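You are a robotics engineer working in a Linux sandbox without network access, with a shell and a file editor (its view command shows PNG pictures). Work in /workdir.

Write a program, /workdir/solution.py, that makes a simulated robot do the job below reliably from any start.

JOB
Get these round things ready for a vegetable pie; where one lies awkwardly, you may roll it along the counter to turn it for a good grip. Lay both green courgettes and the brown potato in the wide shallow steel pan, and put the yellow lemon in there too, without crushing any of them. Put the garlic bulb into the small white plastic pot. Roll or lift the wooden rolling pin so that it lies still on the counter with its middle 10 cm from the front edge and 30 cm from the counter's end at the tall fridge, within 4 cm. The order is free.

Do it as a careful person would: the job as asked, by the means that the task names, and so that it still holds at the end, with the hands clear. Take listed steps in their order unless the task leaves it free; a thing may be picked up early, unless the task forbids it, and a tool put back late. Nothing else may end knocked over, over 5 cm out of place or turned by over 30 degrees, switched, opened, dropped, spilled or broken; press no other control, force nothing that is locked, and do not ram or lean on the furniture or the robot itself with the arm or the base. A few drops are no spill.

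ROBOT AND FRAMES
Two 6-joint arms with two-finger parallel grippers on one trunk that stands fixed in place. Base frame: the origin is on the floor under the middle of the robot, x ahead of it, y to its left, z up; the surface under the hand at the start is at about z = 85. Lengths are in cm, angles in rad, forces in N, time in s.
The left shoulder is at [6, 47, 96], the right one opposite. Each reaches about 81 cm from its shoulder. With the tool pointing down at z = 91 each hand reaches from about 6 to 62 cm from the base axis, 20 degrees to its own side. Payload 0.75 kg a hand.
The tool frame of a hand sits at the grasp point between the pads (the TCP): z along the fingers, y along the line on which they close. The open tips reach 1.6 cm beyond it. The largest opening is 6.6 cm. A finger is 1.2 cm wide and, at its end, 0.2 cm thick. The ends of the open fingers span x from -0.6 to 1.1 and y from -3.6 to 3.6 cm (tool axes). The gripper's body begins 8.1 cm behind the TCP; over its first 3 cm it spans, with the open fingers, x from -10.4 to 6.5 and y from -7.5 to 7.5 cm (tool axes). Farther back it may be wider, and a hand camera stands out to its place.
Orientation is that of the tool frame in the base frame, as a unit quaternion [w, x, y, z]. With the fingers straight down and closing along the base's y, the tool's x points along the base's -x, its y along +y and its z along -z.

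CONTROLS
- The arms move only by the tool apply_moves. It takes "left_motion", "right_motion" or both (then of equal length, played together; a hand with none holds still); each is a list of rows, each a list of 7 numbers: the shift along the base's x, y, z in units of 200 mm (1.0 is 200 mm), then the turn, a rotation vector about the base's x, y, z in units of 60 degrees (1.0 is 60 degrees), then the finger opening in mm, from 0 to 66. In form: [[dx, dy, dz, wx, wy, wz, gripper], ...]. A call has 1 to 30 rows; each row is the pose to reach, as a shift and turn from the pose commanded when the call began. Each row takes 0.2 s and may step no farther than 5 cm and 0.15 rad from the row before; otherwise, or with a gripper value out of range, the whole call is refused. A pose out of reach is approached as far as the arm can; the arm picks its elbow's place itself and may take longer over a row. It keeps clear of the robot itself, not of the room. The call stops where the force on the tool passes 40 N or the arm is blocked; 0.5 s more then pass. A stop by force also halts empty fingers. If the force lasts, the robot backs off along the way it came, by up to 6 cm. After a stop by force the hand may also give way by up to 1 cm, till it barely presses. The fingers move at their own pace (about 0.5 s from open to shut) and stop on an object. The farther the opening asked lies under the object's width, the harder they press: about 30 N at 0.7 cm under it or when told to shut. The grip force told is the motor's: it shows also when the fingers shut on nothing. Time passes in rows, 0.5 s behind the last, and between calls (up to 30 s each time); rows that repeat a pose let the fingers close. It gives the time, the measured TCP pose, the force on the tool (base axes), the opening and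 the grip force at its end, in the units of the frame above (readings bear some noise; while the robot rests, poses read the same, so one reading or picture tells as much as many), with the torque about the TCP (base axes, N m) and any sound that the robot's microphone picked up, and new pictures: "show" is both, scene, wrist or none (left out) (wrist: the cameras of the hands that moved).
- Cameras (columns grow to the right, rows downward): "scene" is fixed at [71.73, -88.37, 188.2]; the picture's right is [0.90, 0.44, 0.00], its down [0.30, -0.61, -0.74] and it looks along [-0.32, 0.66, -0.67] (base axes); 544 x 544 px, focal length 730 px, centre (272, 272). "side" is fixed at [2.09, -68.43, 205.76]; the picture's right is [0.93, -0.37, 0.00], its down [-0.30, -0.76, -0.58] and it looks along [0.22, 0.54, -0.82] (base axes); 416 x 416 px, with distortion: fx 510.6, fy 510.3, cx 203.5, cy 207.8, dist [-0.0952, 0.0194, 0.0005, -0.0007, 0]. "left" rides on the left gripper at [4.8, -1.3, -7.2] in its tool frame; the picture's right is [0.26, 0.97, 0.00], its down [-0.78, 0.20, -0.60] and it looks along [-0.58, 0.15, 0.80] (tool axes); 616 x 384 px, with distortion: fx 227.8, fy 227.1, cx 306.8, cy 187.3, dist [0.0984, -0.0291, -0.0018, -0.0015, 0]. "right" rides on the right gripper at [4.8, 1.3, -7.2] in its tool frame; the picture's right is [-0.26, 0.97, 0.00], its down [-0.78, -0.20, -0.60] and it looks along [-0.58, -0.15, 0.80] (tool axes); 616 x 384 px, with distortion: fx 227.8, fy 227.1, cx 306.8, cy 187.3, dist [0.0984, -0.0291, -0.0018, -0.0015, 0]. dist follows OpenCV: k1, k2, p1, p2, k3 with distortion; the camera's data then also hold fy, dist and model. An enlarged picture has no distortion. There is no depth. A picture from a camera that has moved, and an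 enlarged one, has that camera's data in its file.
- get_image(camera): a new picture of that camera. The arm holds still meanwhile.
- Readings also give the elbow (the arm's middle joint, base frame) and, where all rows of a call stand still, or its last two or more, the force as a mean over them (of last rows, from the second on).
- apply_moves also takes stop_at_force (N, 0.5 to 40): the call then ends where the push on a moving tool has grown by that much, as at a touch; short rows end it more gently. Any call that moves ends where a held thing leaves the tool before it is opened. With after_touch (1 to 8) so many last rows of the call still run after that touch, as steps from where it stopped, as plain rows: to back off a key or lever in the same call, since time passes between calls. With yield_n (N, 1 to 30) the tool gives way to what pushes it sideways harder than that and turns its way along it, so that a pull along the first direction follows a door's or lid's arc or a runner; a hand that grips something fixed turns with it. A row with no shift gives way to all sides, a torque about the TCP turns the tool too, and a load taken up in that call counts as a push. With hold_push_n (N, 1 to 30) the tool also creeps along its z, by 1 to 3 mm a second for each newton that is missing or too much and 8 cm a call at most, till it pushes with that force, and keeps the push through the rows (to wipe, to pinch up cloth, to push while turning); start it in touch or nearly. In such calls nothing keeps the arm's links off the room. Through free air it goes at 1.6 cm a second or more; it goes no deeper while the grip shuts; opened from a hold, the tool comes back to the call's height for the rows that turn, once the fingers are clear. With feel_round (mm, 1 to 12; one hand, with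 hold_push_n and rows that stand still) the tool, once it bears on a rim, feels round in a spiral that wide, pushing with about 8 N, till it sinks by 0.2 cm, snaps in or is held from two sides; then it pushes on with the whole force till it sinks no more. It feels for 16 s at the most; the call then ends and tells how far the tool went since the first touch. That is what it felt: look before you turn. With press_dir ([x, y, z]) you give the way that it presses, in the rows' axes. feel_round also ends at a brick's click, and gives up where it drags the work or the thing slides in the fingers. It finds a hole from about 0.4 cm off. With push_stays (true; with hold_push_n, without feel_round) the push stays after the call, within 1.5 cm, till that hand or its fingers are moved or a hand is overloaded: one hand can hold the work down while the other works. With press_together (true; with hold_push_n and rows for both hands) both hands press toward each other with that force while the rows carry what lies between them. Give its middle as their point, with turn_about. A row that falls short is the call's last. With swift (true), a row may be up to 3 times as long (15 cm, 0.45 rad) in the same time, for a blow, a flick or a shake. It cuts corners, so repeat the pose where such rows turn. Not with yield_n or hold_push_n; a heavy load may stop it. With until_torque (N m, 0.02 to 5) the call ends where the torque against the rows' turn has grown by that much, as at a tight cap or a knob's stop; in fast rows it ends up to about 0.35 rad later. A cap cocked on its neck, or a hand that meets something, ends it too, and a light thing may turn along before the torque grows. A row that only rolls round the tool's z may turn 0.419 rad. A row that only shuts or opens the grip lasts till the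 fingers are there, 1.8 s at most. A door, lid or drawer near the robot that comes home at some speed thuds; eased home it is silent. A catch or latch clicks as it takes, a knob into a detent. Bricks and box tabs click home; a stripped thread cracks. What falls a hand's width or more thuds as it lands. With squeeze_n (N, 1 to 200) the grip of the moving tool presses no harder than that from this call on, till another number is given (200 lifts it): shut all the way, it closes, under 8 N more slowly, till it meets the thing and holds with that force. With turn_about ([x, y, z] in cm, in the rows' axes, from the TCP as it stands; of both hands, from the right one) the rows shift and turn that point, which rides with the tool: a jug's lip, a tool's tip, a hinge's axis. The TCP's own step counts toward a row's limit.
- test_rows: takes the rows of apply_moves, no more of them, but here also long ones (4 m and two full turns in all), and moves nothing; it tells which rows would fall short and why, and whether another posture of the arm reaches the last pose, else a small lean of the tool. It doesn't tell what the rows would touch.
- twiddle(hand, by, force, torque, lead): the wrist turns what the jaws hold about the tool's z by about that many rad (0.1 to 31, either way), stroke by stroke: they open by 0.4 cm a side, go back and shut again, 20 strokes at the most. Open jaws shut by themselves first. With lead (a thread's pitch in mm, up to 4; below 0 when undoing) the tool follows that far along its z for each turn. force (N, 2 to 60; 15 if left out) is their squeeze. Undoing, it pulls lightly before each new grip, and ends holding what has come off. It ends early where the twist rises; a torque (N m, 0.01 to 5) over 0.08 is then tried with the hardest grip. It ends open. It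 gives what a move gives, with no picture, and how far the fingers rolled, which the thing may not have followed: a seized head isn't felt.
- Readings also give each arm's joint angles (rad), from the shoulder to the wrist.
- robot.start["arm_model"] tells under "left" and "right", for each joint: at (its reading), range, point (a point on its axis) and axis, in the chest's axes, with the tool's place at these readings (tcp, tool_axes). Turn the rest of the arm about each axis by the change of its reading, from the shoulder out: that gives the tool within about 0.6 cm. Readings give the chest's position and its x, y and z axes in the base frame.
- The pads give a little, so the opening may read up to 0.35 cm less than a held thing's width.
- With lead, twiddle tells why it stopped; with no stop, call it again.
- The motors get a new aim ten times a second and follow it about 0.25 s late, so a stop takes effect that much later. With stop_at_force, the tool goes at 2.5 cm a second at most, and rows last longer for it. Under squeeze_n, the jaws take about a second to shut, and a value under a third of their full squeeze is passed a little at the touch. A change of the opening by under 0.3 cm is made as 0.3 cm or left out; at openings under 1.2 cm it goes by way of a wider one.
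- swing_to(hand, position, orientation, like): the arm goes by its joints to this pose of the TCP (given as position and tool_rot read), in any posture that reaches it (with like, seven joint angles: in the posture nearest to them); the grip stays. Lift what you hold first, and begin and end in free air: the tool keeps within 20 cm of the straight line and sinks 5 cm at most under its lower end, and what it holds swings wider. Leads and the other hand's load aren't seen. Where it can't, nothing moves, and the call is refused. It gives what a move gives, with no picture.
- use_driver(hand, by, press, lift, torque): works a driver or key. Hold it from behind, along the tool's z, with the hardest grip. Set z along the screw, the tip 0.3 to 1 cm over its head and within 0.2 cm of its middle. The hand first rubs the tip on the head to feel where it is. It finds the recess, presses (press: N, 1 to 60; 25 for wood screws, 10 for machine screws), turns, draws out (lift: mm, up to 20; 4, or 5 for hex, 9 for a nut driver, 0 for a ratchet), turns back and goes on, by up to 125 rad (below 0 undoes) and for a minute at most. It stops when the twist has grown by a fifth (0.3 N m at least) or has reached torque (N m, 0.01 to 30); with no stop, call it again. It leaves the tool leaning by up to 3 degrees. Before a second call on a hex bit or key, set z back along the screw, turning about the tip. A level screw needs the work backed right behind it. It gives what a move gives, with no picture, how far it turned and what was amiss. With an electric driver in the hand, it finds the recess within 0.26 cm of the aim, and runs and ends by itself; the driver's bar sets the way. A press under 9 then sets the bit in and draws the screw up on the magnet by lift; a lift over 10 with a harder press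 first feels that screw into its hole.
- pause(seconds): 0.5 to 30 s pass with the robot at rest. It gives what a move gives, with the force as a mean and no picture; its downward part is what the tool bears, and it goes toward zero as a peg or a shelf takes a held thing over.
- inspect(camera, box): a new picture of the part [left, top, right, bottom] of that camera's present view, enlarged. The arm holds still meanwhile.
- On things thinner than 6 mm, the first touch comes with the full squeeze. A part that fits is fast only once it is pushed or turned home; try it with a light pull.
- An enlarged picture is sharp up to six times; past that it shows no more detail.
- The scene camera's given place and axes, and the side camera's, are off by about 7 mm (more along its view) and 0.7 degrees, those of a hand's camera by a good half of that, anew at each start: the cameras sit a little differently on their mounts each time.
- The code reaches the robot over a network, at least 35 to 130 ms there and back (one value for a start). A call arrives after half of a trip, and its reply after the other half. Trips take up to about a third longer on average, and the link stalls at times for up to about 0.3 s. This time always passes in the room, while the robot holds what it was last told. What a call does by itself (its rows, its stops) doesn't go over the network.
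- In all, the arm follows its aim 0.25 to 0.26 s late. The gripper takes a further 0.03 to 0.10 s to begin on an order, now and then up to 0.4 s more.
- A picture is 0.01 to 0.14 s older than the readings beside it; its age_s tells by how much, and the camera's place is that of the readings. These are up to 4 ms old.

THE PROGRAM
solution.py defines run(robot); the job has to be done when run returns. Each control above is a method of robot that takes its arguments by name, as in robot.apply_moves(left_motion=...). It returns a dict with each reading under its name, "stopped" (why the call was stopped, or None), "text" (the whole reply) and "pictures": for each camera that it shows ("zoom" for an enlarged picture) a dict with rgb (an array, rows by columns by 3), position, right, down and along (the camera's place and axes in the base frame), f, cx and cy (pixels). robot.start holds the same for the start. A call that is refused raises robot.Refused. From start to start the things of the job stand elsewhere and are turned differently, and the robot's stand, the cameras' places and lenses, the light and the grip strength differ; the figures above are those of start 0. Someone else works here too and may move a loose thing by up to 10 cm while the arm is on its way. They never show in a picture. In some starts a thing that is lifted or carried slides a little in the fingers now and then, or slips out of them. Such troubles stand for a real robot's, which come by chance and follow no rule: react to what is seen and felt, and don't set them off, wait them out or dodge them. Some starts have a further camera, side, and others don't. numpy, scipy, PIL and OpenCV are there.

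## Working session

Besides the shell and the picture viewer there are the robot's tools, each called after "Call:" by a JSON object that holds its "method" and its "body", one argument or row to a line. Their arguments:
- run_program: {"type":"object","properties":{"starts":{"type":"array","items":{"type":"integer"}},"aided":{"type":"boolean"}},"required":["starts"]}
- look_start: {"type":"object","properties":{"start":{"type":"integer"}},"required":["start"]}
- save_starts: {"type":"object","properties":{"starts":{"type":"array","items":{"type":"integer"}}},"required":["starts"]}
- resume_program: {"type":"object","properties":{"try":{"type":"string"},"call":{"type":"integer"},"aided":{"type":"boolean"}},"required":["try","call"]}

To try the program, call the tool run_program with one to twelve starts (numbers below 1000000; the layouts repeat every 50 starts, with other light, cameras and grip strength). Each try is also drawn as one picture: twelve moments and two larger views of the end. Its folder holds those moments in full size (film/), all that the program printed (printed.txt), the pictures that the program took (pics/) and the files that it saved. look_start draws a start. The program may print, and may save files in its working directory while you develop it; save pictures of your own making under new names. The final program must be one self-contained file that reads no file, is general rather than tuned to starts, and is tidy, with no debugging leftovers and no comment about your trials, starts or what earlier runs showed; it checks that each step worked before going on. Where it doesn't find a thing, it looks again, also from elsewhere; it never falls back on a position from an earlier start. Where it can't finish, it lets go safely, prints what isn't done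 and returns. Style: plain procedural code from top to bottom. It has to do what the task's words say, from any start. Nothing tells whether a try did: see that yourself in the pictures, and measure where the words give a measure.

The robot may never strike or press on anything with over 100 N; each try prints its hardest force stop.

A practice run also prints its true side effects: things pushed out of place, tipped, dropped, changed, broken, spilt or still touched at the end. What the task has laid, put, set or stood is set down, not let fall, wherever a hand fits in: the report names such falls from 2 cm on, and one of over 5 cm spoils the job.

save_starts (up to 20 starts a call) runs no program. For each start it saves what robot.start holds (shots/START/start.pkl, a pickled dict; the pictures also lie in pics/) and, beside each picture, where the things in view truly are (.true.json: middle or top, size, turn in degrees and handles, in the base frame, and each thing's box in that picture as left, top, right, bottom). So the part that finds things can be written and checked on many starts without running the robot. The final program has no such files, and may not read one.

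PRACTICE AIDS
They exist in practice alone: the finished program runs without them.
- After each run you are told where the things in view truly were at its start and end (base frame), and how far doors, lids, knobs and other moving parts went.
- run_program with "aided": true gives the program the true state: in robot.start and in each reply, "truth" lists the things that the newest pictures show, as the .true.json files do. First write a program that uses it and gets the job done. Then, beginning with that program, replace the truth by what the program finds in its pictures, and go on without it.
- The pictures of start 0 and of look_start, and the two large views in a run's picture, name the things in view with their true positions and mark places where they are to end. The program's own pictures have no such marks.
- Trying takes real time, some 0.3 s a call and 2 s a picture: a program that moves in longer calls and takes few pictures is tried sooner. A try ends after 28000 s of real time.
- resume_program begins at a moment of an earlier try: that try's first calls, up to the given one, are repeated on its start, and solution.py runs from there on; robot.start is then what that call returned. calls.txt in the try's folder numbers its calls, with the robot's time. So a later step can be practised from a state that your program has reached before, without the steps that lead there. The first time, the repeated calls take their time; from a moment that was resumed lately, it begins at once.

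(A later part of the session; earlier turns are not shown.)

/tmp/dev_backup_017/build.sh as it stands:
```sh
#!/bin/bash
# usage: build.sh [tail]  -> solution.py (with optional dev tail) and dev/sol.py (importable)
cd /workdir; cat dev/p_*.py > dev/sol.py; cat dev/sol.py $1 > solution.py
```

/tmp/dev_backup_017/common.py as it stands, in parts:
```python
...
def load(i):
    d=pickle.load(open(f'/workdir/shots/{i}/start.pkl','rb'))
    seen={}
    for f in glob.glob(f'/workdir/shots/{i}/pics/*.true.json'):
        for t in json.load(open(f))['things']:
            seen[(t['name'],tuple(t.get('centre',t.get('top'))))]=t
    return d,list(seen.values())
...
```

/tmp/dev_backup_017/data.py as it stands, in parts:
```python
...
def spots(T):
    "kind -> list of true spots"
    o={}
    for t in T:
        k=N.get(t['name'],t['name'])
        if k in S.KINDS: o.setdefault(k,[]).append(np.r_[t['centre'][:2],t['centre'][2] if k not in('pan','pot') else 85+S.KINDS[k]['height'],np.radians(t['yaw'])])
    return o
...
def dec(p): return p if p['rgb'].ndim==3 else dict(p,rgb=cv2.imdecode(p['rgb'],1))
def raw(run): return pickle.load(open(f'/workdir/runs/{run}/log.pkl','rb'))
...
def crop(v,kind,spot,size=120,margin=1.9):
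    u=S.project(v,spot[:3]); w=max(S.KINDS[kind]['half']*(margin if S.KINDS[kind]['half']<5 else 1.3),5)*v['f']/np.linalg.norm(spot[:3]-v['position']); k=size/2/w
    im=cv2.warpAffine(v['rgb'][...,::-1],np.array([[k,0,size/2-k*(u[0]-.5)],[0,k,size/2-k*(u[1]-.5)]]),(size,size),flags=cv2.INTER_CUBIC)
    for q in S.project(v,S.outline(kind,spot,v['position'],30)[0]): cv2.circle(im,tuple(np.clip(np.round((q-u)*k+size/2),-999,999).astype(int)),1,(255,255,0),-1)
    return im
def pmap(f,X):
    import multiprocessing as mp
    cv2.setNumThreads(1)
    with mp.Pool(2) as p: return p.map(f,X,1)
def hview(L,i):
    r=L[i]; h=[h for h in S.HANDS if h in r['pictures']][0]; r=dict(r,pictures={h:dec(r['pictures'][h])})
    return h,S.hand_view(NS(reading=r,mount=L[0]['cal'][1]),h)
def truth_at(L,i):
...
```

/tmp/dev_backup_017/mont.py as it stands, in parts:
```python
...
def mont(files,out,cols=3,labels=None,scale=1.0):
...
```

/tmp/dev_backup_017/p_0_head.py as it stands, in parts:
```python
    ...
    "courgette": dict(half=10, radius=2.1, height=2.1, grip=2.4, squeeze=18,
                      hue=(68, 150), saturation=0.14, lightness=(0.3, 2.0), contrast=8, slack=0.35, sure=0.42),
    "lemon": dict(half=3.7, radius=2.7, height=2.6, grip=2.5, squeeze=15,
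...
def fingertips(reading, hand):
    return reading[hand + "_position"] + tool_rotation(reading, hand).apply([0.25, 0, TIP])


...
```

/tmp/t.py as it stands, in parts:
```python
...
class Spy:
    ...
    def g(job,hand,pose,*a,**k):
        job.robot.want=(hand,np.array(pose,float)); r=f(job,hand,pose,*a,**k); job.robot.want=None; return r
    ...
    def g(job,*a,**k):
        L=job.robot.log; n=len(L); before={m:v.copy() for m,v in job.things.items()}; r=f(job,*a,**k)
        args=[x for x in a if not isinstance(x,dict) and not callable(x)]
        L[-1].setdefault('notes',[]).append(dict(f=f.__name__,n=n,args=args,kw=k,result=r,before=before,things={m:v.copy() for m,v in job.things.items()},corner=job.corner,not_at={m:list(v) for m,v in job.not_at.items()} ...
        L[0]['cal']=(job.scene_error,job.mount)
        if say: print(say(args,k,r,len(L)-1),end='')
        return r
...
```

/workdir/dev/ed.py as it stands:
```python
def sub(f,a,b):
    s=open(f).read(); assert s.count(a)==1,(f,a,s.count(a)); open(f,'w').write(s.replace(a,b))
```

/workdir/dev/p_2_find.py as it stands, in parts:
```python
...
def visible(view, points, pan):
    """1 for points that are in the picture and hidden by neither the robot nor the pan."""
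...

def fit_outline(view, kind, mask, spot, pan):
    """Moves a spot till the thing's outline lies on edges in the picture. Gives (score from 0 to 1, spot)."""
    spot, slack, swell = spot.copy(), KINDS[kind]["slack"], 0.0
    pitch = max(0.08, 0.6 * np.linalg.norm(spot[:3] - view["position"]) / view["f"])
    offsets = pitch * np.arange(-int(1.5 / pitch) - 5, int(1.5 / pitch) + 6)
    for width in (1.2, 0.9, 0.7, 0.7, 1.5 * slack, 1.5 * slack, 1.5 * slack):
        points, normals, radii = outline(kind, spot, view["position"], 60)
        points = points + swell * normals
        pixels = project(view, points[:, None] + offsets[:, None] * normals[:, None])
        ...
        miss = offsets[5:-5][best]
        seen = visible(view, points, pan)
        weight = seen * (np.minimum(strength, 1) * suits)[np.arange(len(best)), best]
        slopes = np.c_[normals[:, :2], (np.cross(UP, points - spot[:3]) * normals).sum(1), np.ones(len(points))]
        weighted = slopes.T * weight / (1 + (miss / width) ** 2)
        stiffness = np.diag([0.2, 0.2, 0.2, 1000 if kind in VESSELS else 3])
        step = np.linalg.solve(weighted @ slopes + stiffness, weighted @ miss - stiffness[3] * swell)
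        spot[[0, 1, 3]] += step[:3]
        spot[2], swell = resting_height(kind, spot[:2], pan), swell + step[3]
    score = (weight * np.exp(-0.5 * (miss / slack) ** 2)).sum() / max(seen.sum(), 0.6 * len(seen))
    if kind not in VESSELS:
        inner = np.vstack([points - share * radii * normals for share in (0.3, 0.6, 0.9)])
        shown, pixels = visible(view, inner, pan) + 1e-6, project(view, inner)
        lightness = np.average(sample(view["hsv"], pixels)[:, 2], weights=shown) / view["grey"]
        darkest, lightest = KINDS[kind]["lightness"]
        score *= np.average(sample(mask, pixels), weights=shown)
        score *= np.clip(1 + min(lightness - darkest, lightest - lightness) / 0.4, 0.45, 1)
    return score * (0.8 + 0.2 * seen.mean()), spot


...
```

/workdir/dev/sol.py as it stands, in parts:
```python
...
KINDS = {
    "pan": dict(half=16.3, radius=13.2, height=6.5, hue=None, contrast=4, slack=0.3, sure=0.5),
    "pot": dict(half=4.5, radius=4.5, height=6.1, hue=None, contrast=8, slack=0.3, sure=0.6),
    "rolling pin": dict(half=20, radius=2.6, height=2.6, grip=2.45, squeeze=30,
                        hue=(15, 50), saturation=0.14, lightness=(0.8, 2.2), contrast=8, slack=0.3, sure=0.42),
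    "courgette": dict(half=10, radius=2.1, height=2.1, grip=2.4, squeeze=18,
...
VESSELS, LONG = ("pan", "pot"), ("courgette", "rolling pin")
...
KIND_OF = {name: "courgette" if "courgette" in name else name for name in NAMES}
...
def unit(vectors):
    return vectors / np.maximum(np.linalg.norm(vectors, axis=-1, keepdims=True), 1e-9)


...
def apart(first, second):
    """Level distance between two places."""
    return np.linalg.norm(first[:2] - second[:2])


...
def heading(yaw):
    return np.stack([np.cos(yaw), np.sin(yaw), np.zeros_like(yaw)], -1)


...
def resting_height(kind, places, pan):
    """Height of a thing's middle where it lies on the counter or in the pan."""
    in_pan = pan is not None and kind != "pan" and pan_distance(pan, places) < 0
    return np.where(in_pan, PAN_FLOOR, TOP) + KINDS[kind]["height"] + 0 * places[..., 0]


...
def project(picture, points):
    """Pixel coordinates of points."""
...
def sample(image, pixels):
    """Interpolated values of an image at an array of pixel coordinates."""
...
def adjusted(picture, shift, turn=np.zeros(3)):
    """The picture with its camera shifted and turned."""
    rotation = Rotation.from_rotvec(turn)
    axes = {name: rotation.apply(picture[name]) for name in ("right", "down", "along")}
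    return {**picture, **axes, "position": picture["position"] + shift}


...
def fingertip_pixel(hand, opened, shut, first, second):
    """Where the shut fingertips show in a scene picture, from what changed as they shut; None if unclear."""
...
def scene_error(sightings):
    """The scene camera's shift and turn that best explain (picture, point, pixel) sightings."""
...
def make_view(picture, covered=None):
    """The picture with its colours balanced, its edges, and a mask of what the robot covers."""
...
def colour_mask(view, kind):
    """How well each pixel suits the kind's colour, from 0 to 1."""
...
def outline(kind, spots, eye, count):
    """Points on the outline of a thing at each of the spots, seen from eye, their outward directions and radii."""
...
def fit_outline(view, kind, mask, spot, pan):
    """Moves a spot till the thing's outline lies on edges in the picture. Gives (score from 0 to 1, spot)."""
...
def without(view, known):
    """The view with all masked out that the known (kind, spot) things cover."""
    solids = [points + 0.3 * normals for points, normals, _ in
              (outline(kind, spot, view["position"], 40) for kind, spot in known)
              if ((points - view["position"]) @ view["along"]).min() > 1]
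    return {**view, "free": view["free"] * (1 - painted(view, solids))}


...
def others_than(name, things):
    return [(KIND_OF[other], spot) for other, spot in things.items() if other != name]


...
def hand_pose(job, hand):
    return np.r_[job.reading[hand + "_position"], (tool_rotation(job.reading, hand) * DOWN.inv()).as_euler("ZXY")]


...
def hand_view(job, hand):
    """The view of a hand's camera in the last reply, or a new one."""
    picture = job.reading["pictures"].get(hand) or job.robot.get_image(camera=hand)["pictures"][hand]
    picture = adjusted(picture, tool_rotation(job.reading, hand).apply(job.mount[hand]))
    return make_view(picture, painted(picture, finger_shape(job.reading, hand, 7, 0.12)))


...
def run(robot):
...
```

View /workdir/dev/a.jpg

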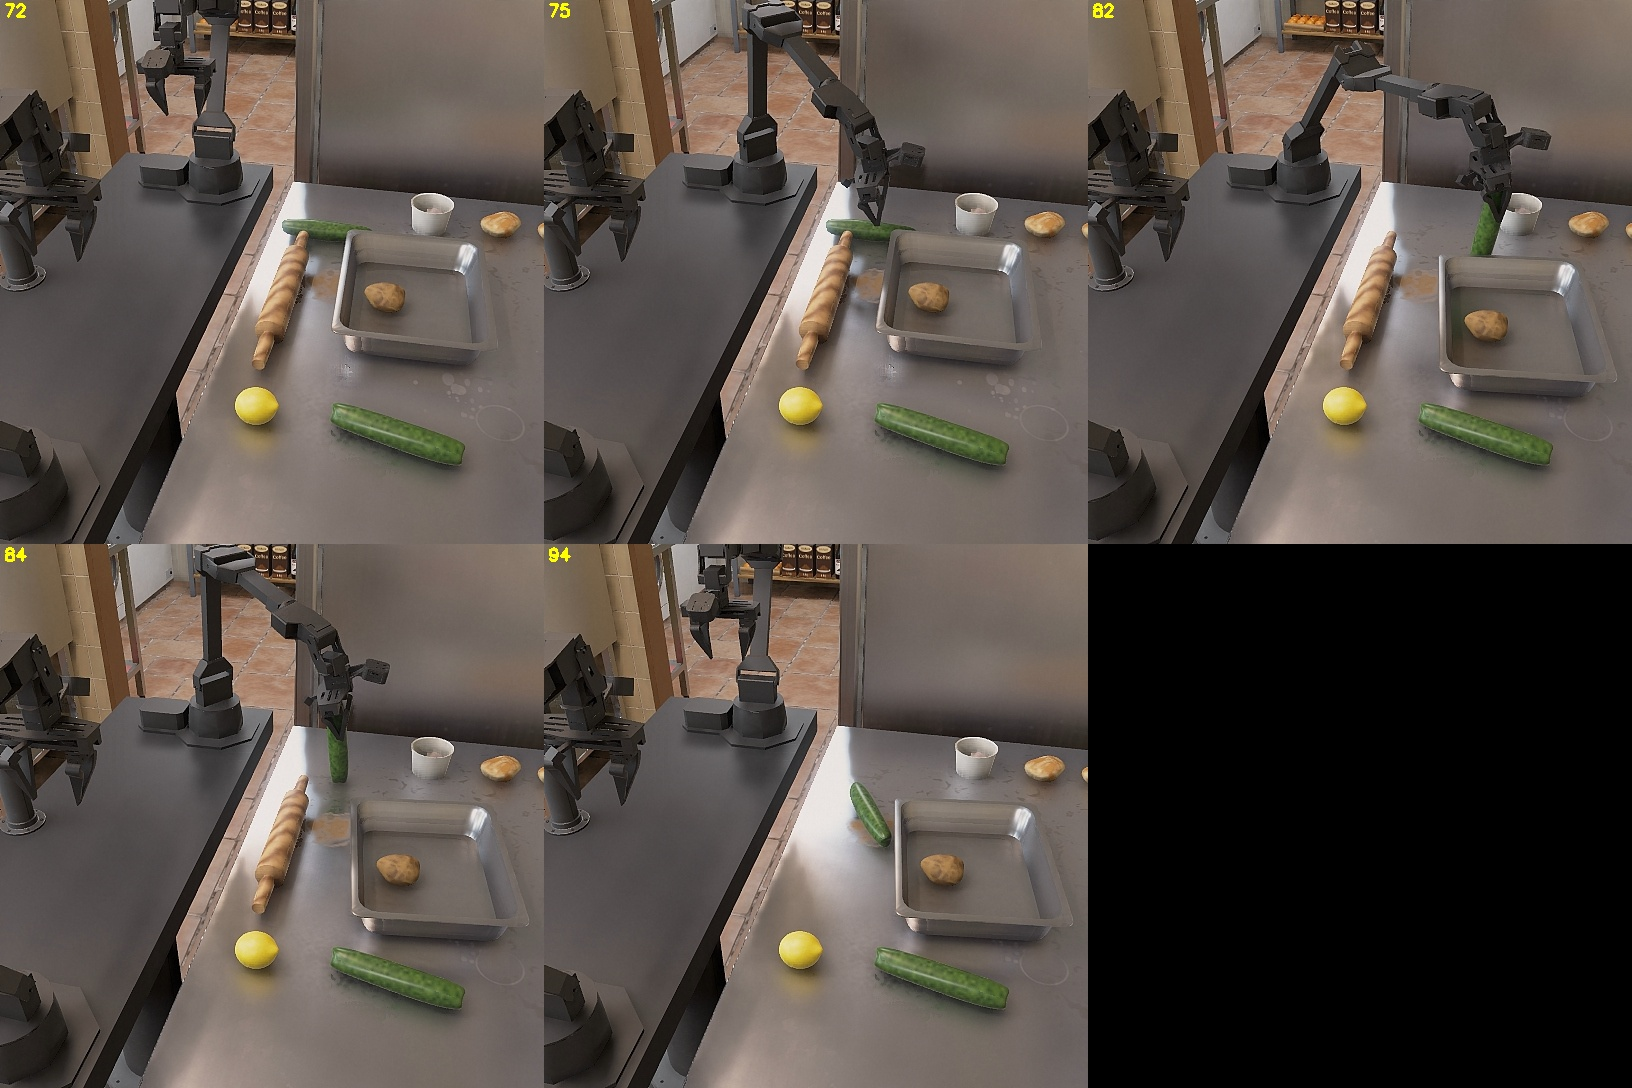

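```bash
cd /workdir; export OMP_NUM_THREADS=1; cat > dev/t_tilt.py <<'E'
from data import *
import glob,re
runs=sorted(os.path.basename(d) for p in sys.argv[1].split(',') for d in glob.glob(f'/workdir/runs/{p}_start*'))
def one(run):
    try: L=raw(run)
    except: return []
    out=[]; O0=spots(L[0]['truth']) if L[0].get('truth') else None
    for j,r in enumerate(L):
        for n in r.get('notes',[]):
            if n['f']=='take' and n['result'] and 'courgette' in n['args'][0]:
                name,h=n['args'][:2]; g=S.hand_pose(NS(reading=r),h); est=n['things'][name]
                O=truth_at(L,j) if O0 else None
                d=np.nan
                if O and 'courgette' in O:
                    t=min(O['courgette'],key=lambda t:S.apart(t,est)); d=(est-t)[:3]@S.heading(g[3])
                k=next((k for k in range(j+1,min(j+8,len(L))) if 'scene' in L[k]['pictures']),None)
                if k is None or L[k][h+'_opening']>4.5: continue
                v=S.adjusted(dec(L[k]['pictures']['scene']),*L[0]['cal'][0]); p=S.hand_pose(NS(reading=L[k]),h)
                im=crop(v,'courgette',p[:4],130)
                out.append((run[:3]+'/'+run[9:],d,r[h+'_opening'],L[k][h+'_opening'],im))
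    return out
if __name__=='__main__':
    R=sum(pmap(one,runs),[]); D=np.array([r[1] for r in R]); print(len(R),np.nanpercentile(abs(D),[50,80,90,95,100]))
    A=np.array([r[2:4] for r in R]); print(np.percentile(A[:,0],[0,5,50,95,100]),np.percentile(A[:,1]-A[:,0],[0,5,50,95,100]))
    R.sort(key=lambda r:-abs(np.nan_to_num(r[1],nan=0))-3*(r[2]-r[3]))
    R=R[:40]; mont([r[4] for r in R],'/workdir/dev/a.jpg',10,[f'{r[0][4:]} {r[1]:.1f} {r[3]-r[2]:.2f}' for r in R])
E
cd dev; python3 t_tilt.py 017,018,019,020,022 | head
```

```text
multiprocessing.pool.RemoteTraceback: 
"""
Traceback (most recent call last):
  File "/workdir/dev/t_tilt.py", line 17, in one
    if k is None or L[k][h+'_opening']>4.5: continue
                    ~~~~^^^^^^^^^^^^^^
KeyError: 'left_opening'
"""

The above exception was the direct cause of the following exception:

Traceback (most recent call last):
  File "/workdir/dev/t_tilt.py", line 23, in <module>
    R=sum(pmap(one,runs),[]); D=np.array([r[1] for r in R]); print(len(R),np.nanpercentile(abs(D),[50,80,90,95,100]))
          ~~~~^^^^^^^^^^
  File "/workdir/dev/data.py", line 40, in pmap
    with mp.Pool(2) as p: return p.map(f,X,1)
                                 ~~~~~^^^^^^^
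KeyError: 'left_opening'
```

View /workdir/dev/a.jpg

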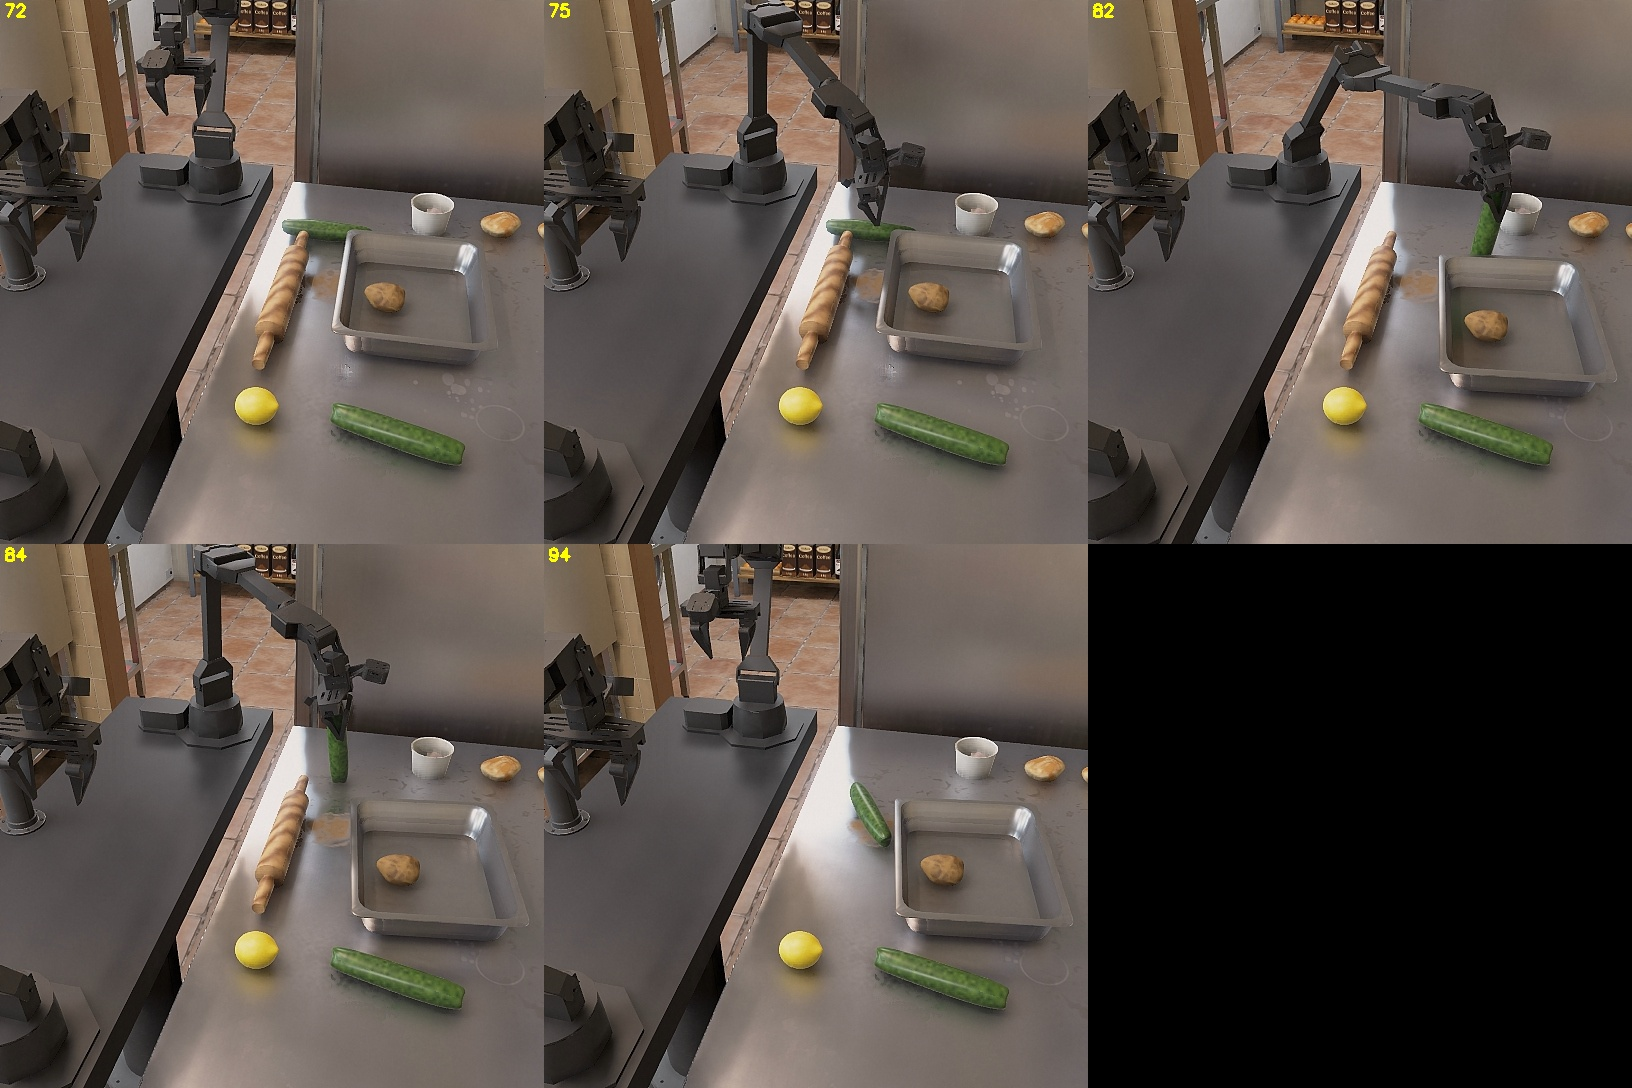

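```bash
cd /workdir/dev; export OMP_NUM_THREADS=1; sed -i "s/L\[k\]\[h+'_opening'\]/L[k-1][h+'_opening']/g; s/NS(reading=L\[k\])/NS(reading=L[k-1])/" t_tilt.py; python3 t_tilt.py 017,018,019,020,022 2>&1| tail -4 | cut -c1-200
```

```text
75 [0.26 0.47 0.67 0.78 2.46]
[3.09 3.46 3.76 3.86 3.88] [-0.36 -0.08  0.    0.    0.  ]
```

View /workdir/dev/a.jpg

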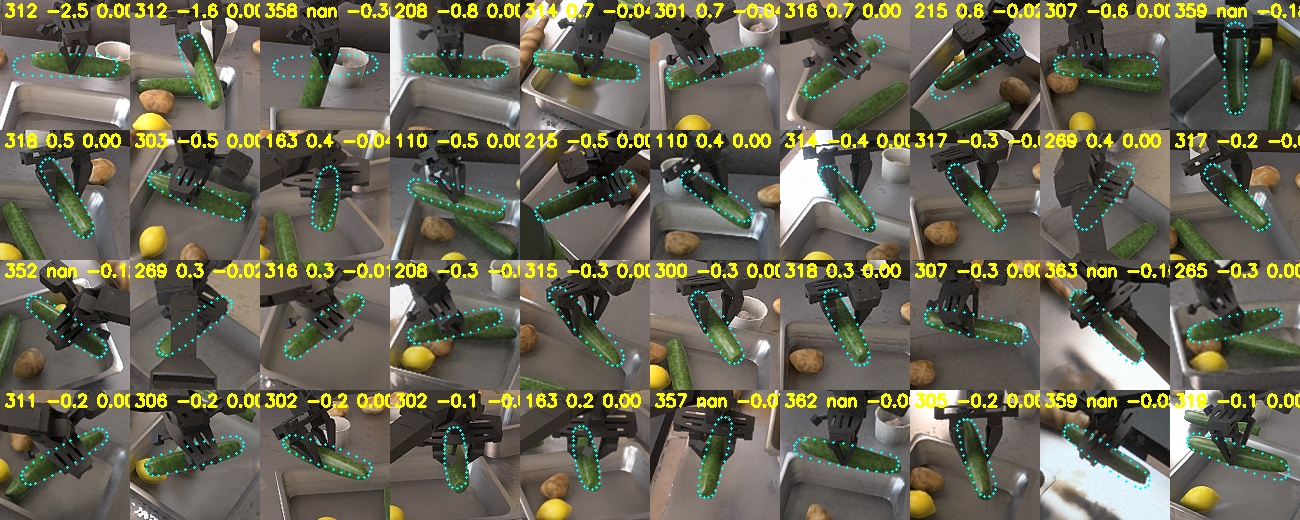

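```bash
cd /workdir/dev; export OMP_NUM_THREADS=1; python3 - <<'E' | cut -c1-300
from data import *
L=raw('022_start358')
for j,r in enumerate(L[:76]):
    for n in r.get('notes',[]):
        if n['f'] in('survey',): print(j,{k[:3]:v.round(1).tolist() for k,v in n['things'].items() if k[:3] in('sec','rol','pan')})
        if n['f']=='best_fit' and n['args'][0][:3]=='sec': print('   ',j,n['result'])
ims=[]
v=S.adjusted(dec(L[72]['pictures']['scene']),*L[0]['cal'][0]); est=np.array([39.8,25.6,87.1,0]); tr=np.array([37.5,25.4,87.1,np.radians(2)])
ims+=[crop(v,'courgette',est,384),crop(v,'courgette',tr,384)]
for i in (73,74):
    h,w=hview(L,i); im=w['rgb'][...,::-1].copy()
    for s,c in ((est,(255,255,0)),(tr,(0,0,255))):
        for q in S.project(w,S.outline('courgette',s,w['position'],60)[0]): cv2.circle(im,tuple(np.clip(q,-999,999).astype(int)),2,c,-1)
    ims.append(im)
cv2.imwrite('a.jpg',np.vstack([np.hstack([ims[0],ims[2]]),np.hstack([ims[1],ims[3]])]))
E
```

```text
    30 (np.float64(0.5473861904630081), array([39.67, 25.62, 87.1 , -0.02]))
30 {'pan': [56.3, 4.7, 91.5, 1.6], 'rol': [33.0, 1.8, 87.6, 1.6], 'sec': [39.7, 25.6, 87.1, -0.0]}
    49 (np.float64(0.6281503282605893), array([39.61, 25.63, 87.1 , -0.02]))
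49 {'pan': [56.3, 4.0, 91.5, 1.6], 'rol': [33.0, 1.7, 87.6, 1.6], 'sec': [39.6, 25.6, 87.1, -0.0]}
    72 (np.float64(0.6608372322824613), array([39.77, 25.63, 87.1 , -0.02]))
72 {'pan': [56.3, 4.6, 91.5, 1.6], 'rol': [33.0, 1.6, 87.6, 1.6], 'sec': [39.8, 25.6, 87.1, -0.0]}
    73 (np.float64(0.8661423572251017), array([39.77, 25.71, 87.1 ,  3.19]))
    75 (np.float64(0.595538017779117), array([39.27, 25.44, 87.1 ,  3.16]))
    75 (np.float64(0.8855883683528134), array([39.77, 25.65, 87.1 ,  3.18]))
```

View /workdir/dev/a.jpg

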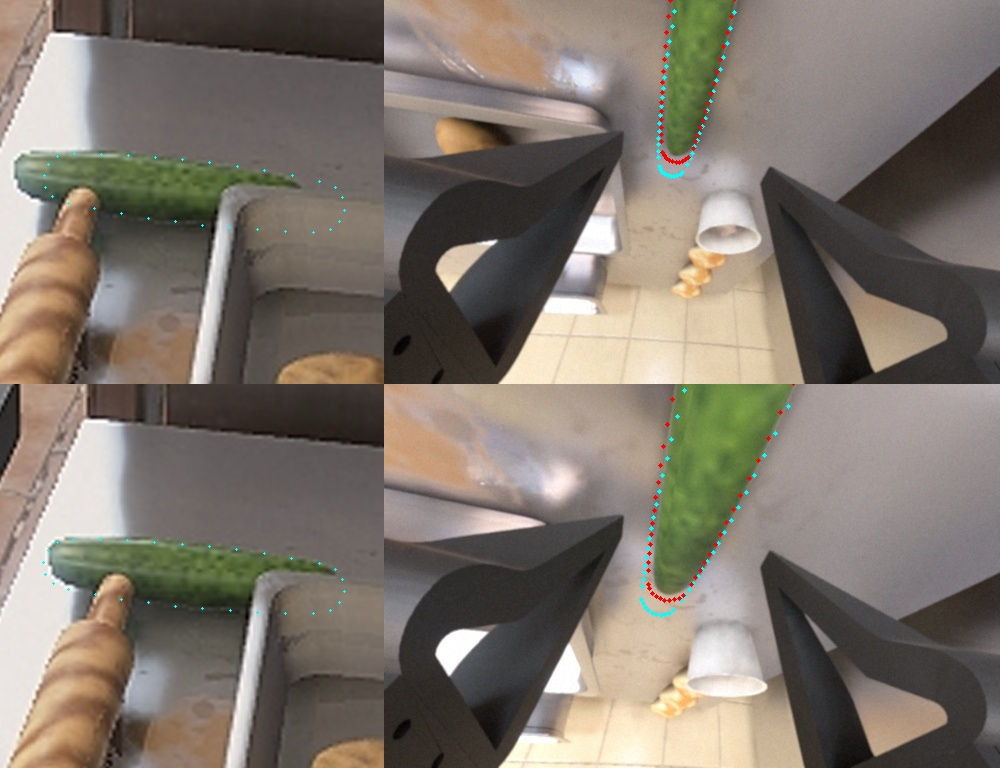

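```bash
cd /workdir/dev; export OMP_NUM_THREADS=1; cat > t_len.py <<'E'
from data import *
import glob
runs=sorted(os.path.basename(d) for p in '017,018,019,020,021'.split(',') for d in glob.glob(f'/workdir/runs/{p}_start*'))
def collect(run):
    L=raw(run); out=[]
    if 'cal' not in L[0]: return out
    for j,r in enumerate(L):
        for n in r.get('notes',[]):
            if n['f']=='survey' and len([o for o in out if o[1]=='scene'])<20:
                k=next((k for k in range(n['n'],j+1) if 'scene' in L[k]['pictures']),None)
                if k is None or not L[k].get('truth'): continue
                O=spots(L[k]['truth']); p=S.adjusted(L[k]['pictures']['scene'],*L[0]['cal'][0])
                for name in ('first courgette','second courgette','rolling pin'):
                    kind=S.KIND_OF[name]
                    if name in n['things'] and kind in O:
                        est=n['things'][name]; t=min(O[kind],key=lambda t:S.apart(t,est))
                        if S.apart(t,est)<4 and not any(o[3]==name and o[1]=='scene' and S.apart(o[5],t)<.5 for o in out): out.append((f'{run[:3]}/{run[9:]}@{k}','scene',p,name,n['things'],t))
            if n['f']=='look_closely' and n['result'] and S.KIND_OF[n['args'][0]] in S.LONG:
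                name,h=n['args']; k=next(k for k in range(j,0,-1) if h in L[k]['pictures']); kind=S.KIND_OF[name]
                if not L[k].get('truth') or h+'_position' not in L[k]: continue
                O=spots(L[k]['truth'])
                if kind not in O: continue
                t=min(O[kind],key=lambda t:S.apart(t,n['things'][name])); r={q:L[k][q] for q in L[k] if q.startswith(h) or q=='pictures'}
                hi='hi' if L[k][h+'_position'][2]>95.5 else 'lo'
                if S.apart(t,n['things'][name])<4: out.append((f'{run[:3]}/{run[9:]}@{k}',hi,(r,h,L[0]['cal'][1]),name,n['things'],t))
    return out
def view_of(c):
    if c[1]=='scene': return S.make_view(dec(c[2]))
    r,h,m=c[2]; return S.hand_view(NS(reading=dict(r,pictures={h:dec(r['pictures'][h])}),mount=m),h)
def one(c):
    lab,cam,p,name,things,t=c; v=view_of(c); kind=S.KIND_OF[name]; known=S.others_than(name,things)
    v=S.without(v,[k for k in known if k[0]!='pan']); mask=S.colour_mask(v,kind)*v['free']; out=[]
    for d in (-2.5,0,2.5):
        s=things[name].copy(); s[:3]+=d*S.heading(s[3]); sc,f=S.fit_outline(v,kind,mask,s,things.get('pan')); out+=[(f-t)[:3]@S.heading(t[3])*(1 if cam=='scene' else np.sign((t[:3]-v['position'])@S.heading(t[3]))),sc]
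    return out
if __name__=='__main__':
    if not os.path.exists('len.pkl'):
        C=sum(pmap(collect,runs),[])
        L=raw('022_start358'); n=[n for n in L[72]['notes'] if n['f']=='survey'][0]; t=np.array([37.5,25.4,87.1,.035])
        C.append(('358','scene',S.adjusted(L[72]['pictures']['scene'],*L[0]['cal'][0]),'second courgette',n['things'],t))
        pickle.dump(C,open('len.pkl','wb'))
    C=pickle.load(open('len.pkl','rb')); R=np.array(pmap(one,C))
    for kind in S.LONG:
        for cam in ('scene','hi','lo'):
            I=[i for i,c in enumerate(C) if c[1]==cam and S.KIND_OF[c[3]]==kind]; A=R[I]
            print(kind,cam,len(I),'mean',A[:,2].mean().round(2),'err0',np.percentile(abs(A[:,2]),[50,90,97,100]),'err+-',np.percentile(abs(A[:,[0,4]]),[50,90,97,100]),'sc',A[:,3].mean().round(3),[C[I[i]][0] for i in np.argsort(-abs(A[:,2]))[:2]])
    print(R[-1]); pickle.dump(R,open('/tmp/lenR.pkl','wb'))
E
time python3 t_len.py 2>&1 | tail -8 | cut -c1-220
```

```text
courgette scene 147 mean 0.11 err0 [0.24 0.64 1.39 2.19] err+- [0.33 2.47 3.22 5.33] sc 0.812 ['019/312@26', '358']
courgette hi 90 mean -0.14 err0 [0.86 2.46 3.31 3.82] err+- [1.03 2.7  3.42 5.54] sc 0.871 ['018/110@178', '020/315@104']
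courgette lo 162 mean -0.38 err0 [0.84 2.09 2.9  3.67] err+- [1.   2.55 3.4  5.98] sc 0.857 ['018/110@179', '020/318@163']
rolling pin scene 63 mean 0.05 err0 [0.25 0.72 1.01 2.83] err+- [0.3  1.93 2.58 3.01] sc 0.736 ['019/312@144', '019/312@26']
rolling pin hi 41 mean 0.23 err0 [1.01 1.85 2.42 2.68] err+- [1.02 4.02 5.1  5.74] sc 0.775 ['019/311@191', '019/302@150']
rolling pin lo 65 mean 0.08 err0 [1.   2.42 2.71 3.35] err+- [1.02 2.81 3.63 5.11] sc 0.752 ['019/306@166', '021/355@240']
[0.11 0.39 2.18 0.53 5.33 0.47]
real	0m14.555s
user	0m27.371s
sys	0m0.845s
```

```bash
cd /workdir/dev; export OMP_NUM_THREADS=1; python3 - <<'E'
from ed import sub
sub('p_2_find.py','''def fit_outline(view, kind, mask, spot, pan):''','''def lengthwise_shift(view, kind, mask, spot, pan):
    """How far a long thing has to be shifted along its length to end where its colour does."""
    half, shifts = KINDS[kind]["half"], np.arange(-4, 4.1, 0.25)
    along = np.arange(-half - 7, half + 7, 0.25)
    core = spot[:3] + along[:, None] * heading(spot[3])
    across = np.cross(heading(spot[3]), unit(core - view["position"]))
    colour = np.max([sample(mask, project(view, core + side * unit(across))) for side in (-0.6, 0, 0.6)], 0)
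    reach = half + 1.2 * (1 / np.maximum(np.linalg.norm(across, axis=1), 0.3) - 1)
    covers = np.abs(along - shifts[:, None]) < reach
    return shifts[(covers @ ((colour - 0.5) * visible(view, core, pan)) - 0.3 * np.abs(shifts)).argmax()]


def fit_outline(view, kind, mask, spot, pan):''')
sub('p_2_find.py','''        spot[2], swell = resting_height(kind, spot[:2], pan), swell + step[3]
''','''        spot[2], swell = resting_height(kind, spot[:2], pan), swell + step[3]
        if kind in LONG and width == 0.9:
            spot[:3] += lengthwise_shift(view, kind, mask, spot, pan) * heading(spot[3])
''')
E
./build.sh tail_log.py 2>/dev/null; ./build.sh dev/tail_log.py; python3 t_len.py 2>&1 | tail -8 | cut -c1-220
```

```text
courgette scene 147 mean 0.1 err0 [0.24 0.66 1.46 2.36] err+- [0.25 0.69 1.69 2.9 ] sc 0.813 ['019/312@26', '358']
courgette hi 90 mean -0.27 err0 [0.86 2.43 3.13 3.88] err+- [0.93 2.46 3.13 3.87] sc 0.896 ['018/110@178', '019/306@121']
courgette lo 162 mean -0.37 err0 [0.84 2.07 2.88 4.53] err+- [0.87 2.25 2.9  3.92] sc 0.856 ['018/110@150', '018/110@179']
rolling pin scene 63 mean 0.05 err0 [0.25 0.71 1.01 2.83] err+- [0.25 0.72 1.49 2.89] sc 0.736 ['019/312@144', '019/312@26']
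rolling pin hi 41 mean 0.5 err0 [1.05 2.28 2.7  5.4 ] err+- [1.04 2.47 4.63 8.6 ] sc 0.764 ['020/313@231', '019/311@191']
rolling pin lo 65 mean 0.53 err0 [1.16 2.88 4.19 5.04] err+- [1.13 2.81 4.78 5.98] sc 0.744 ['021/355@170', '020/316@274']
[2.25 0.55 2.09 0.53 2.29 0.53]
```

```bash
cd /workdir/dev; export OMP_NUM_THREADS=1; python3 - <<'E' | cut -c1-300
from t_len import *
C=pickle.load(open('len.pkl','rb')); R=pickle.load(open('/tmp/lenR.pkl','rb'))
I=[i for i,c in enumerate(C) if c[1]=='scene' and abs(R[i][[0,2,4]]).max()>1.1]
ims=[];labs=[]
for i in I[-9:]:
    lab,cam,p,name,things,t=c=C[i]; v=view_of(c); kind=S.KIND_OF[name]; known=S.others_than(name,things)
    v=S.without(v,[k for k in known if k[0]!='pan']); mask=S.colour_mask(v,kind)*v['free']
    m=(np.dstack([1-v['free'],mask,0*mask])*255).astype(np.uint8)
    ims+=[crop(v,kind,t,200),crop(dict(v,rgb=m),kind,t,200)]; labs+=[lab,str(R[i][[0,2,4]].round(1))]
print(len(I)); mont(ims,'a.jpg',6,labs)
E
```

```text
13
```

View /workdir/dev/a.jpg

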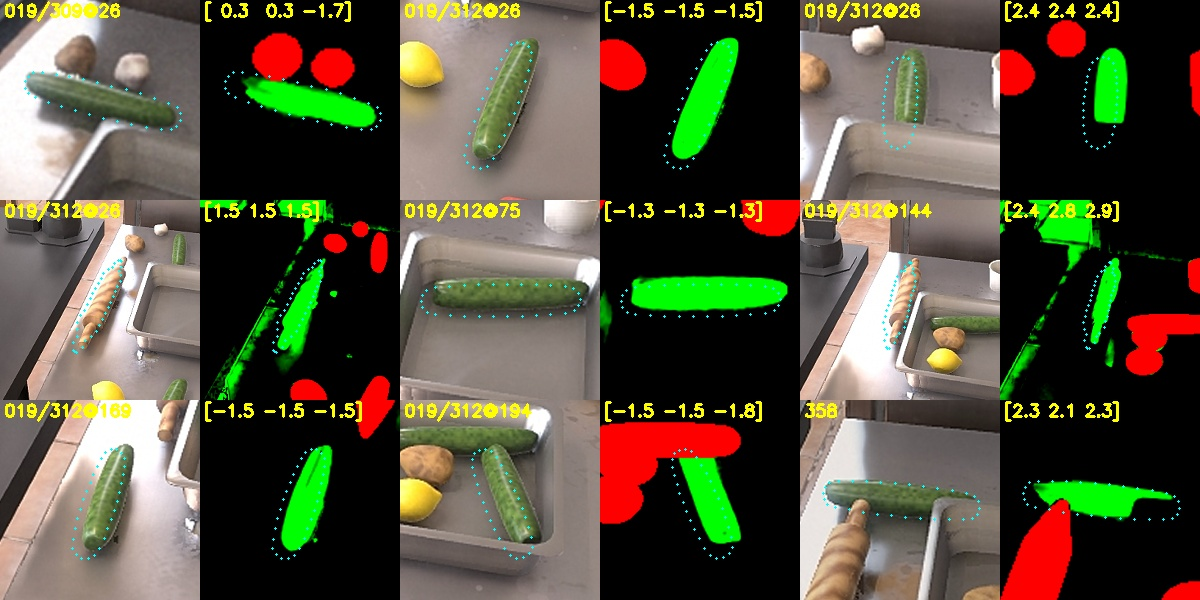

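```bash
cd /workdir/dev; export OMP_NUM_THREADS=1; python3 - <<'E' | cut -c1-300
from t_len import *
C=pickle.load(open('len.pkl','rb'))
for c in [C[-1]]+[c for c in C if c[0]=='019/309@26' and 'cour' in c[3]][1:2]:
    v=view_of(c); t=c[5]; s=np.arange(-12,12.1,1.5); P=S.project(v,t[:3]+s[:,None]*S.heading(t[3]))
    print(S.sample(v['hsv'],P).T.round(2)); print(S.sample(v['rgb'].astype(np.float32),P).T.round()[:,:5].tolist())
E
cat t_cal.py | head -30
```

```text
[[254.32 211.48 171.74 144.21 123.53 103.9  106.68 102.52  99.22  98.13  97.66 173.2  210.14  57.7   53.69  54.02  48.74]
 [  0.04   0.07   0.21   0.2    0.19   0.23   0.27   0.32   0.34   0.38   0.4    0.11   0.07   0.04   0.04   0.04   0.05]
 [  0.7    0.94   0.57   0.52   0.47   0.44   0.41   0.42   0.45   0.42   0.43   0.55   0.48   0.45   0.48   0.49   0.48]]
[[189.0, 233.0, 122.0, 119.0, 113.0], [170.0, 229.0, 143.0, 136.0, 128.0], [166.0, 225.0, 130.0, 114.0, 101.0]]
[[196.6  217.68  95.93  98.88  99.26  98.52 100.19 100.71 101.96 106.81 109.63 121.87 132.34 155.74 173.52 187.81 260.96]
 [  0.03   0.04   0.36   0.41   0.39   0.36   0.34   0.3    0.27   0.24   0.23   0.18   0.17   0.17   0.18   0.02   0.  ]
 [  0.41   0.39   0.3    0.34   0.36   0.41   0.43   0.44   0.44   0.45   0.46   0.45   0.48   0.52   0.59   0.99   0.99]]
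[[107.0, 104.0, 65.0, 73.0, 74.0], [100.0, 97.0, 77.0, 91.0, 91.0], [96.0, 95.0, 47.0, 52.0, 53.0]]
import sys; sys.path.insert(0,'/workdir/dev')
from common import *
import sol as S
out={}
stats={}
for i in range(1,11):
    L=loadlog(f'runs/003_start{i}/log.pkl'); sg=[]
    for a,b in zip(tagged(L,'open'),tagged(L,'shut')):
        h=b['hand'];px=S.fingertip_pixel(h,a,b,a['pictures']['zoom'],b['pictures']['zoom'])
        if px is not None: sg.append((b['pictures']['zoom'],S.fingertips(b,h),px))
    e=S.scene_error(sg)
    res=[np.round((S.project(S.adjusted(p,*e),q)-u)*np.linalg.norm(q-p['position'])/p['f'],1).tolist() for p,q,u in sg]
    m={h:S.mount_error([L[0]]+[r for r in tagged(L,'calpose') if r['hand']==h],h) for h in S.HANDS}
    m1={h:S.mount_error([L[0]],h) for h in S.HANDS}
    print(i,len(sg),res,[np.abs(m[h]-m1[h]).max().round(2) for h in m])
    out[i]=(e,m,sg)
    for r in L:
        for c,p in r['pictures'].items():
            if r['tag'] in('open','shut','start'): continue
            p=S.adjusted(p,*e) if c in('scene','zoom') else S.adjusted(p,S.tool_rotation(r,c).apply(m[c]))
            if c in S.HANDS and not r['tag'][:3] in('hig','low','pot'): continue
            for t in tagged(L,'scene')[0]['truth']:
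                if 'centre' not in t: continue
                if c in S.HANDS and np.hypot(*(np.array(t['centre'])-r[c+'_position'])[:2])>4: continue
                P=np.array(t['centre'])+S.grid(*[np.linspace(-.9,.9,4)]*2,[1.])
                u=S.project(p,P)
                if (u<0).any() or (u>p['rgb'].shape[1::-1]).any(): continue
                stats.setdefault((t['name'],c in S.HANDS),[]).append(S.sample(p['rgb'],u))
            if c=='scene':
                cn=corner(L[0]['truth'])
```

```bash
cd /workdir/dev; export OMP_NUM_THREADS=1; sed -i 's/hue=(68, 150)/hue=(68, 182)/' p_0_head.py; ./build.sh dev/tail_log.py;  python3 t_len.py 2>&1 | tail -8 | cut -c1-220 | sed -n '1p;7p'; cat > t_cal2.py <<'E'
from data import *
import glob
runs=sorted(os.path.basename(d) for p in '017,018,019,020,021'.split(',') for d in glob.glob(f'/workdir/runs/{p}_start*'))
def one(run):
    L=raw(run); sg=[]
    if 'cal' not in L[0]: return None
    Z=[i for i,r in enumerate(L[:45]) if 'zoom' in r['pictures']]
    for a,b in zip(Z[::2],Z[1::2]):
        h='left' if 'left_motion' in L[b-1]['args'] else 'right'
        p1,p2=dec(L[a]['pictures']['zoom']),dec(L[b]['pictures']['zoom'])
        px=S.fingertip_pixel(h,L[a-1],L[b-1],p1,p2)
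        if px is not None: sg.append(({k:v for k,v in p2.items() if k!='rgb'},S.fingertips(L[b-1],h),px,h,S.hand_pose(NS(reading=L[b-1]),h)))
    n=next(n for r in L for n in r.get('notes',[]) if n['f']=='survey'); k=next(k for k in range(n['n'],len(L)) if 'scene' in L[k]['pictures'])
    p={q:v for q,v in L[k]['pictures']['scene'].items() if q!='rgb'}; O=spots(L[k]['truth']); pts=[]
    for name,s in n['things'].items():
        kind=S.KIND_OF[name]
        if kind in O:
            t=min(O[kind],key=lambda t:S.apart(t,s))
            if S.apart(t,s)<4 and not any(m['f']=='search' and m['args'][0]==name for r in L[:120] for m in r.get('notes',[])): pts.append((p,t[:3],S.project(S.adjusted(p,*L[0]['cal'][0]),np.r_[s[:2],t[2]])))
    return run,sg,pts
def err(e,pts):
    out=[]
    for p,t,u in pts:
        q=S.adjusted(p,*e); d=np.array(q['along'])+(u[0]-q['cx'])/q['f']*np.array(q['right'])+(u[1]-q['cy'])/q['f']*np.array(q['down'])
        out.append((q['position']+d*(t[2]-q['position'][2])/d[2]-t)[:2])
    return np.array(out)
if __name__=='__main__':
    R=[r for r in pmap(one,runs) if r]; pickle.dump(R,open('cal2.pkl','wb'))
    rows=[]
    for run,sg,pts in R:
        e=S.scene_error([s[:3] for s in sg]); E=err(e,pts); te=S.scene_error(pts)
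        res=lambda e:np.array([(S.project(S.adjusted(p,*e),q)-u)*np.linalg.norm(q-p['position'])/p['f'] for p,q,u,*_ in sg])
        rows.append((np.linalg.norm(E,axis=1).mean(),run,E.mean(0),np.linalg.norm(err((np.zeros(3),np.zeros(3)),pts),axis=1).mean(),res(e),res(te)))
    rows.sort(key=lambda r:-r[0]); print(np.percentile([r[0] for r in rows],[50,90,100]),np.percentile([r[3] for r in rows],[50,90,100]))
    for r in rows[:6]: print(r[1],round(r[0],2),r[2],'res',r[4].round(1).tolist(),'true',r[5].round(1).tolist())
E
python3 t_cal2.py 2>&1 | tail -8 | cut -c1-250
```

```text
courgette scene 147 mean 0.1 err0 [0.24 0.62 1.2  2.36] err+- [0.24 0.65 1.46 2.9 ] sc 0.818 ['019/312@26', '019/312@169']
[0.24 0.64 0.24 0.65 0.28 0.64]
[0.46 0.73 2.3 ] [1.17 2.38 3.11]
019_start312 2.3 [1.11 2.01] res [[-1.3, 1.0], [0.1, -0.4], [-1.3, 0.4], [2.8, -1.2]] true [[0.1, 0.1], [1.4, -1.2], [-0.1, -0.4], [4.1, -2.0]]
019_start314 0.82 [0.33 0.23] res [[0.0, 0.4], [0.2, -0.0], [-0.2, -0.2], [-0.1, -0.1]] true [[0.3, 0.2], [0.4, -0.1], [-0.0, -0.1], [0.1, 0.0]]
020_start317 0.78 [-0.35  0.63] res [[0.1, 0.3], [0.1, 0.2], [-0.0, -0.3], [-0.1, -0.3]] true [[-0.2, -0.1], [-0.3, -0.2], [-0.3, -0.5], [-0.4, -0.5]]
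020_start318 0.72 [ 0.18 -0.69] res [[-0.2, -0.1], [-0.3, 0.0], [0.1, 0.0], [0.3, 0.2]] true [[-0.2, 0.3], [-0.3, 0.5], [0.2, 0.6], [0.4, 0.7]]
019_start307 0.66 [-0.36 -0.2 ] res [[0.4, 0.1], [0.4, 0.4], [-1.5, -0.8], [0.6, 0.4]] true [[0.1, 0.3], [0.1, 0.4], [-2.1, -1.1], [0.2, 0.3]]
020_start316 0.59 [-0.2   0.43] res [[-0.2, 0.1], [-0.2, -0.5], [0.1, -0.0], [0.4, 0.5]] true [[-0.4, -0.4], [-0.4, -0.8], [0.2, -0.1], [0.4, 0.4]]
```

```bash
cd /workdir/dev; export OMP_NUM_THREADS=1; python3 - <<'E' | cut -c1-300
from t_cal2 import *
ims=[]
for run,w in (('019_start312',(1,3)),('019_start307',(2,))):
    L=raw(run); Z=[i for i,r in enumerate(L[:45]) if 'zoom' in r['pictures']]
    for k in w:
        a,b=Z[2*k],Z[2*k+1]; h='left' if 'left_motion' in L[b-1]['args'] else 'right'
        p1,p2=dec(L[a]['pictures']['zoom']),dec(L[b]['pictures']['zoom']); px=S.fingertip_pixel(h,L[a-1],L[b-1],p1,p2)
        d=np.clip(np.abs(p1['rgb'].astype(int)-p2['rgb'])*10,0,255).astype(np.uint8)
        for im in (p1['rgb'],p2['rgb'],d):
            im=im[...,::-1].copy(); cv2.circle(im,tuple(px.astype(int)),5,(0,0,255),2); cv2.circle(im,tuple(S.project(p2,S.fingertips(L[b-1],h)).astype(int)),5,(0,255,0),2); ims.append(cv2.resize(im,(300,300),interpolation=cv2.INTER_AREA))
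        print(L[b-1][h+'_opening'],L[a-1][h+'_opening'],p1.get('age_s'),p2.get('age_s'))
mont(ims,'a.jpg',3,['']*len(ims))
E
```

```text
0.0 6.59 0.04 0.045
0.0 6.59 0.053 0.054
0.0 6.6 0.046 0.044
```

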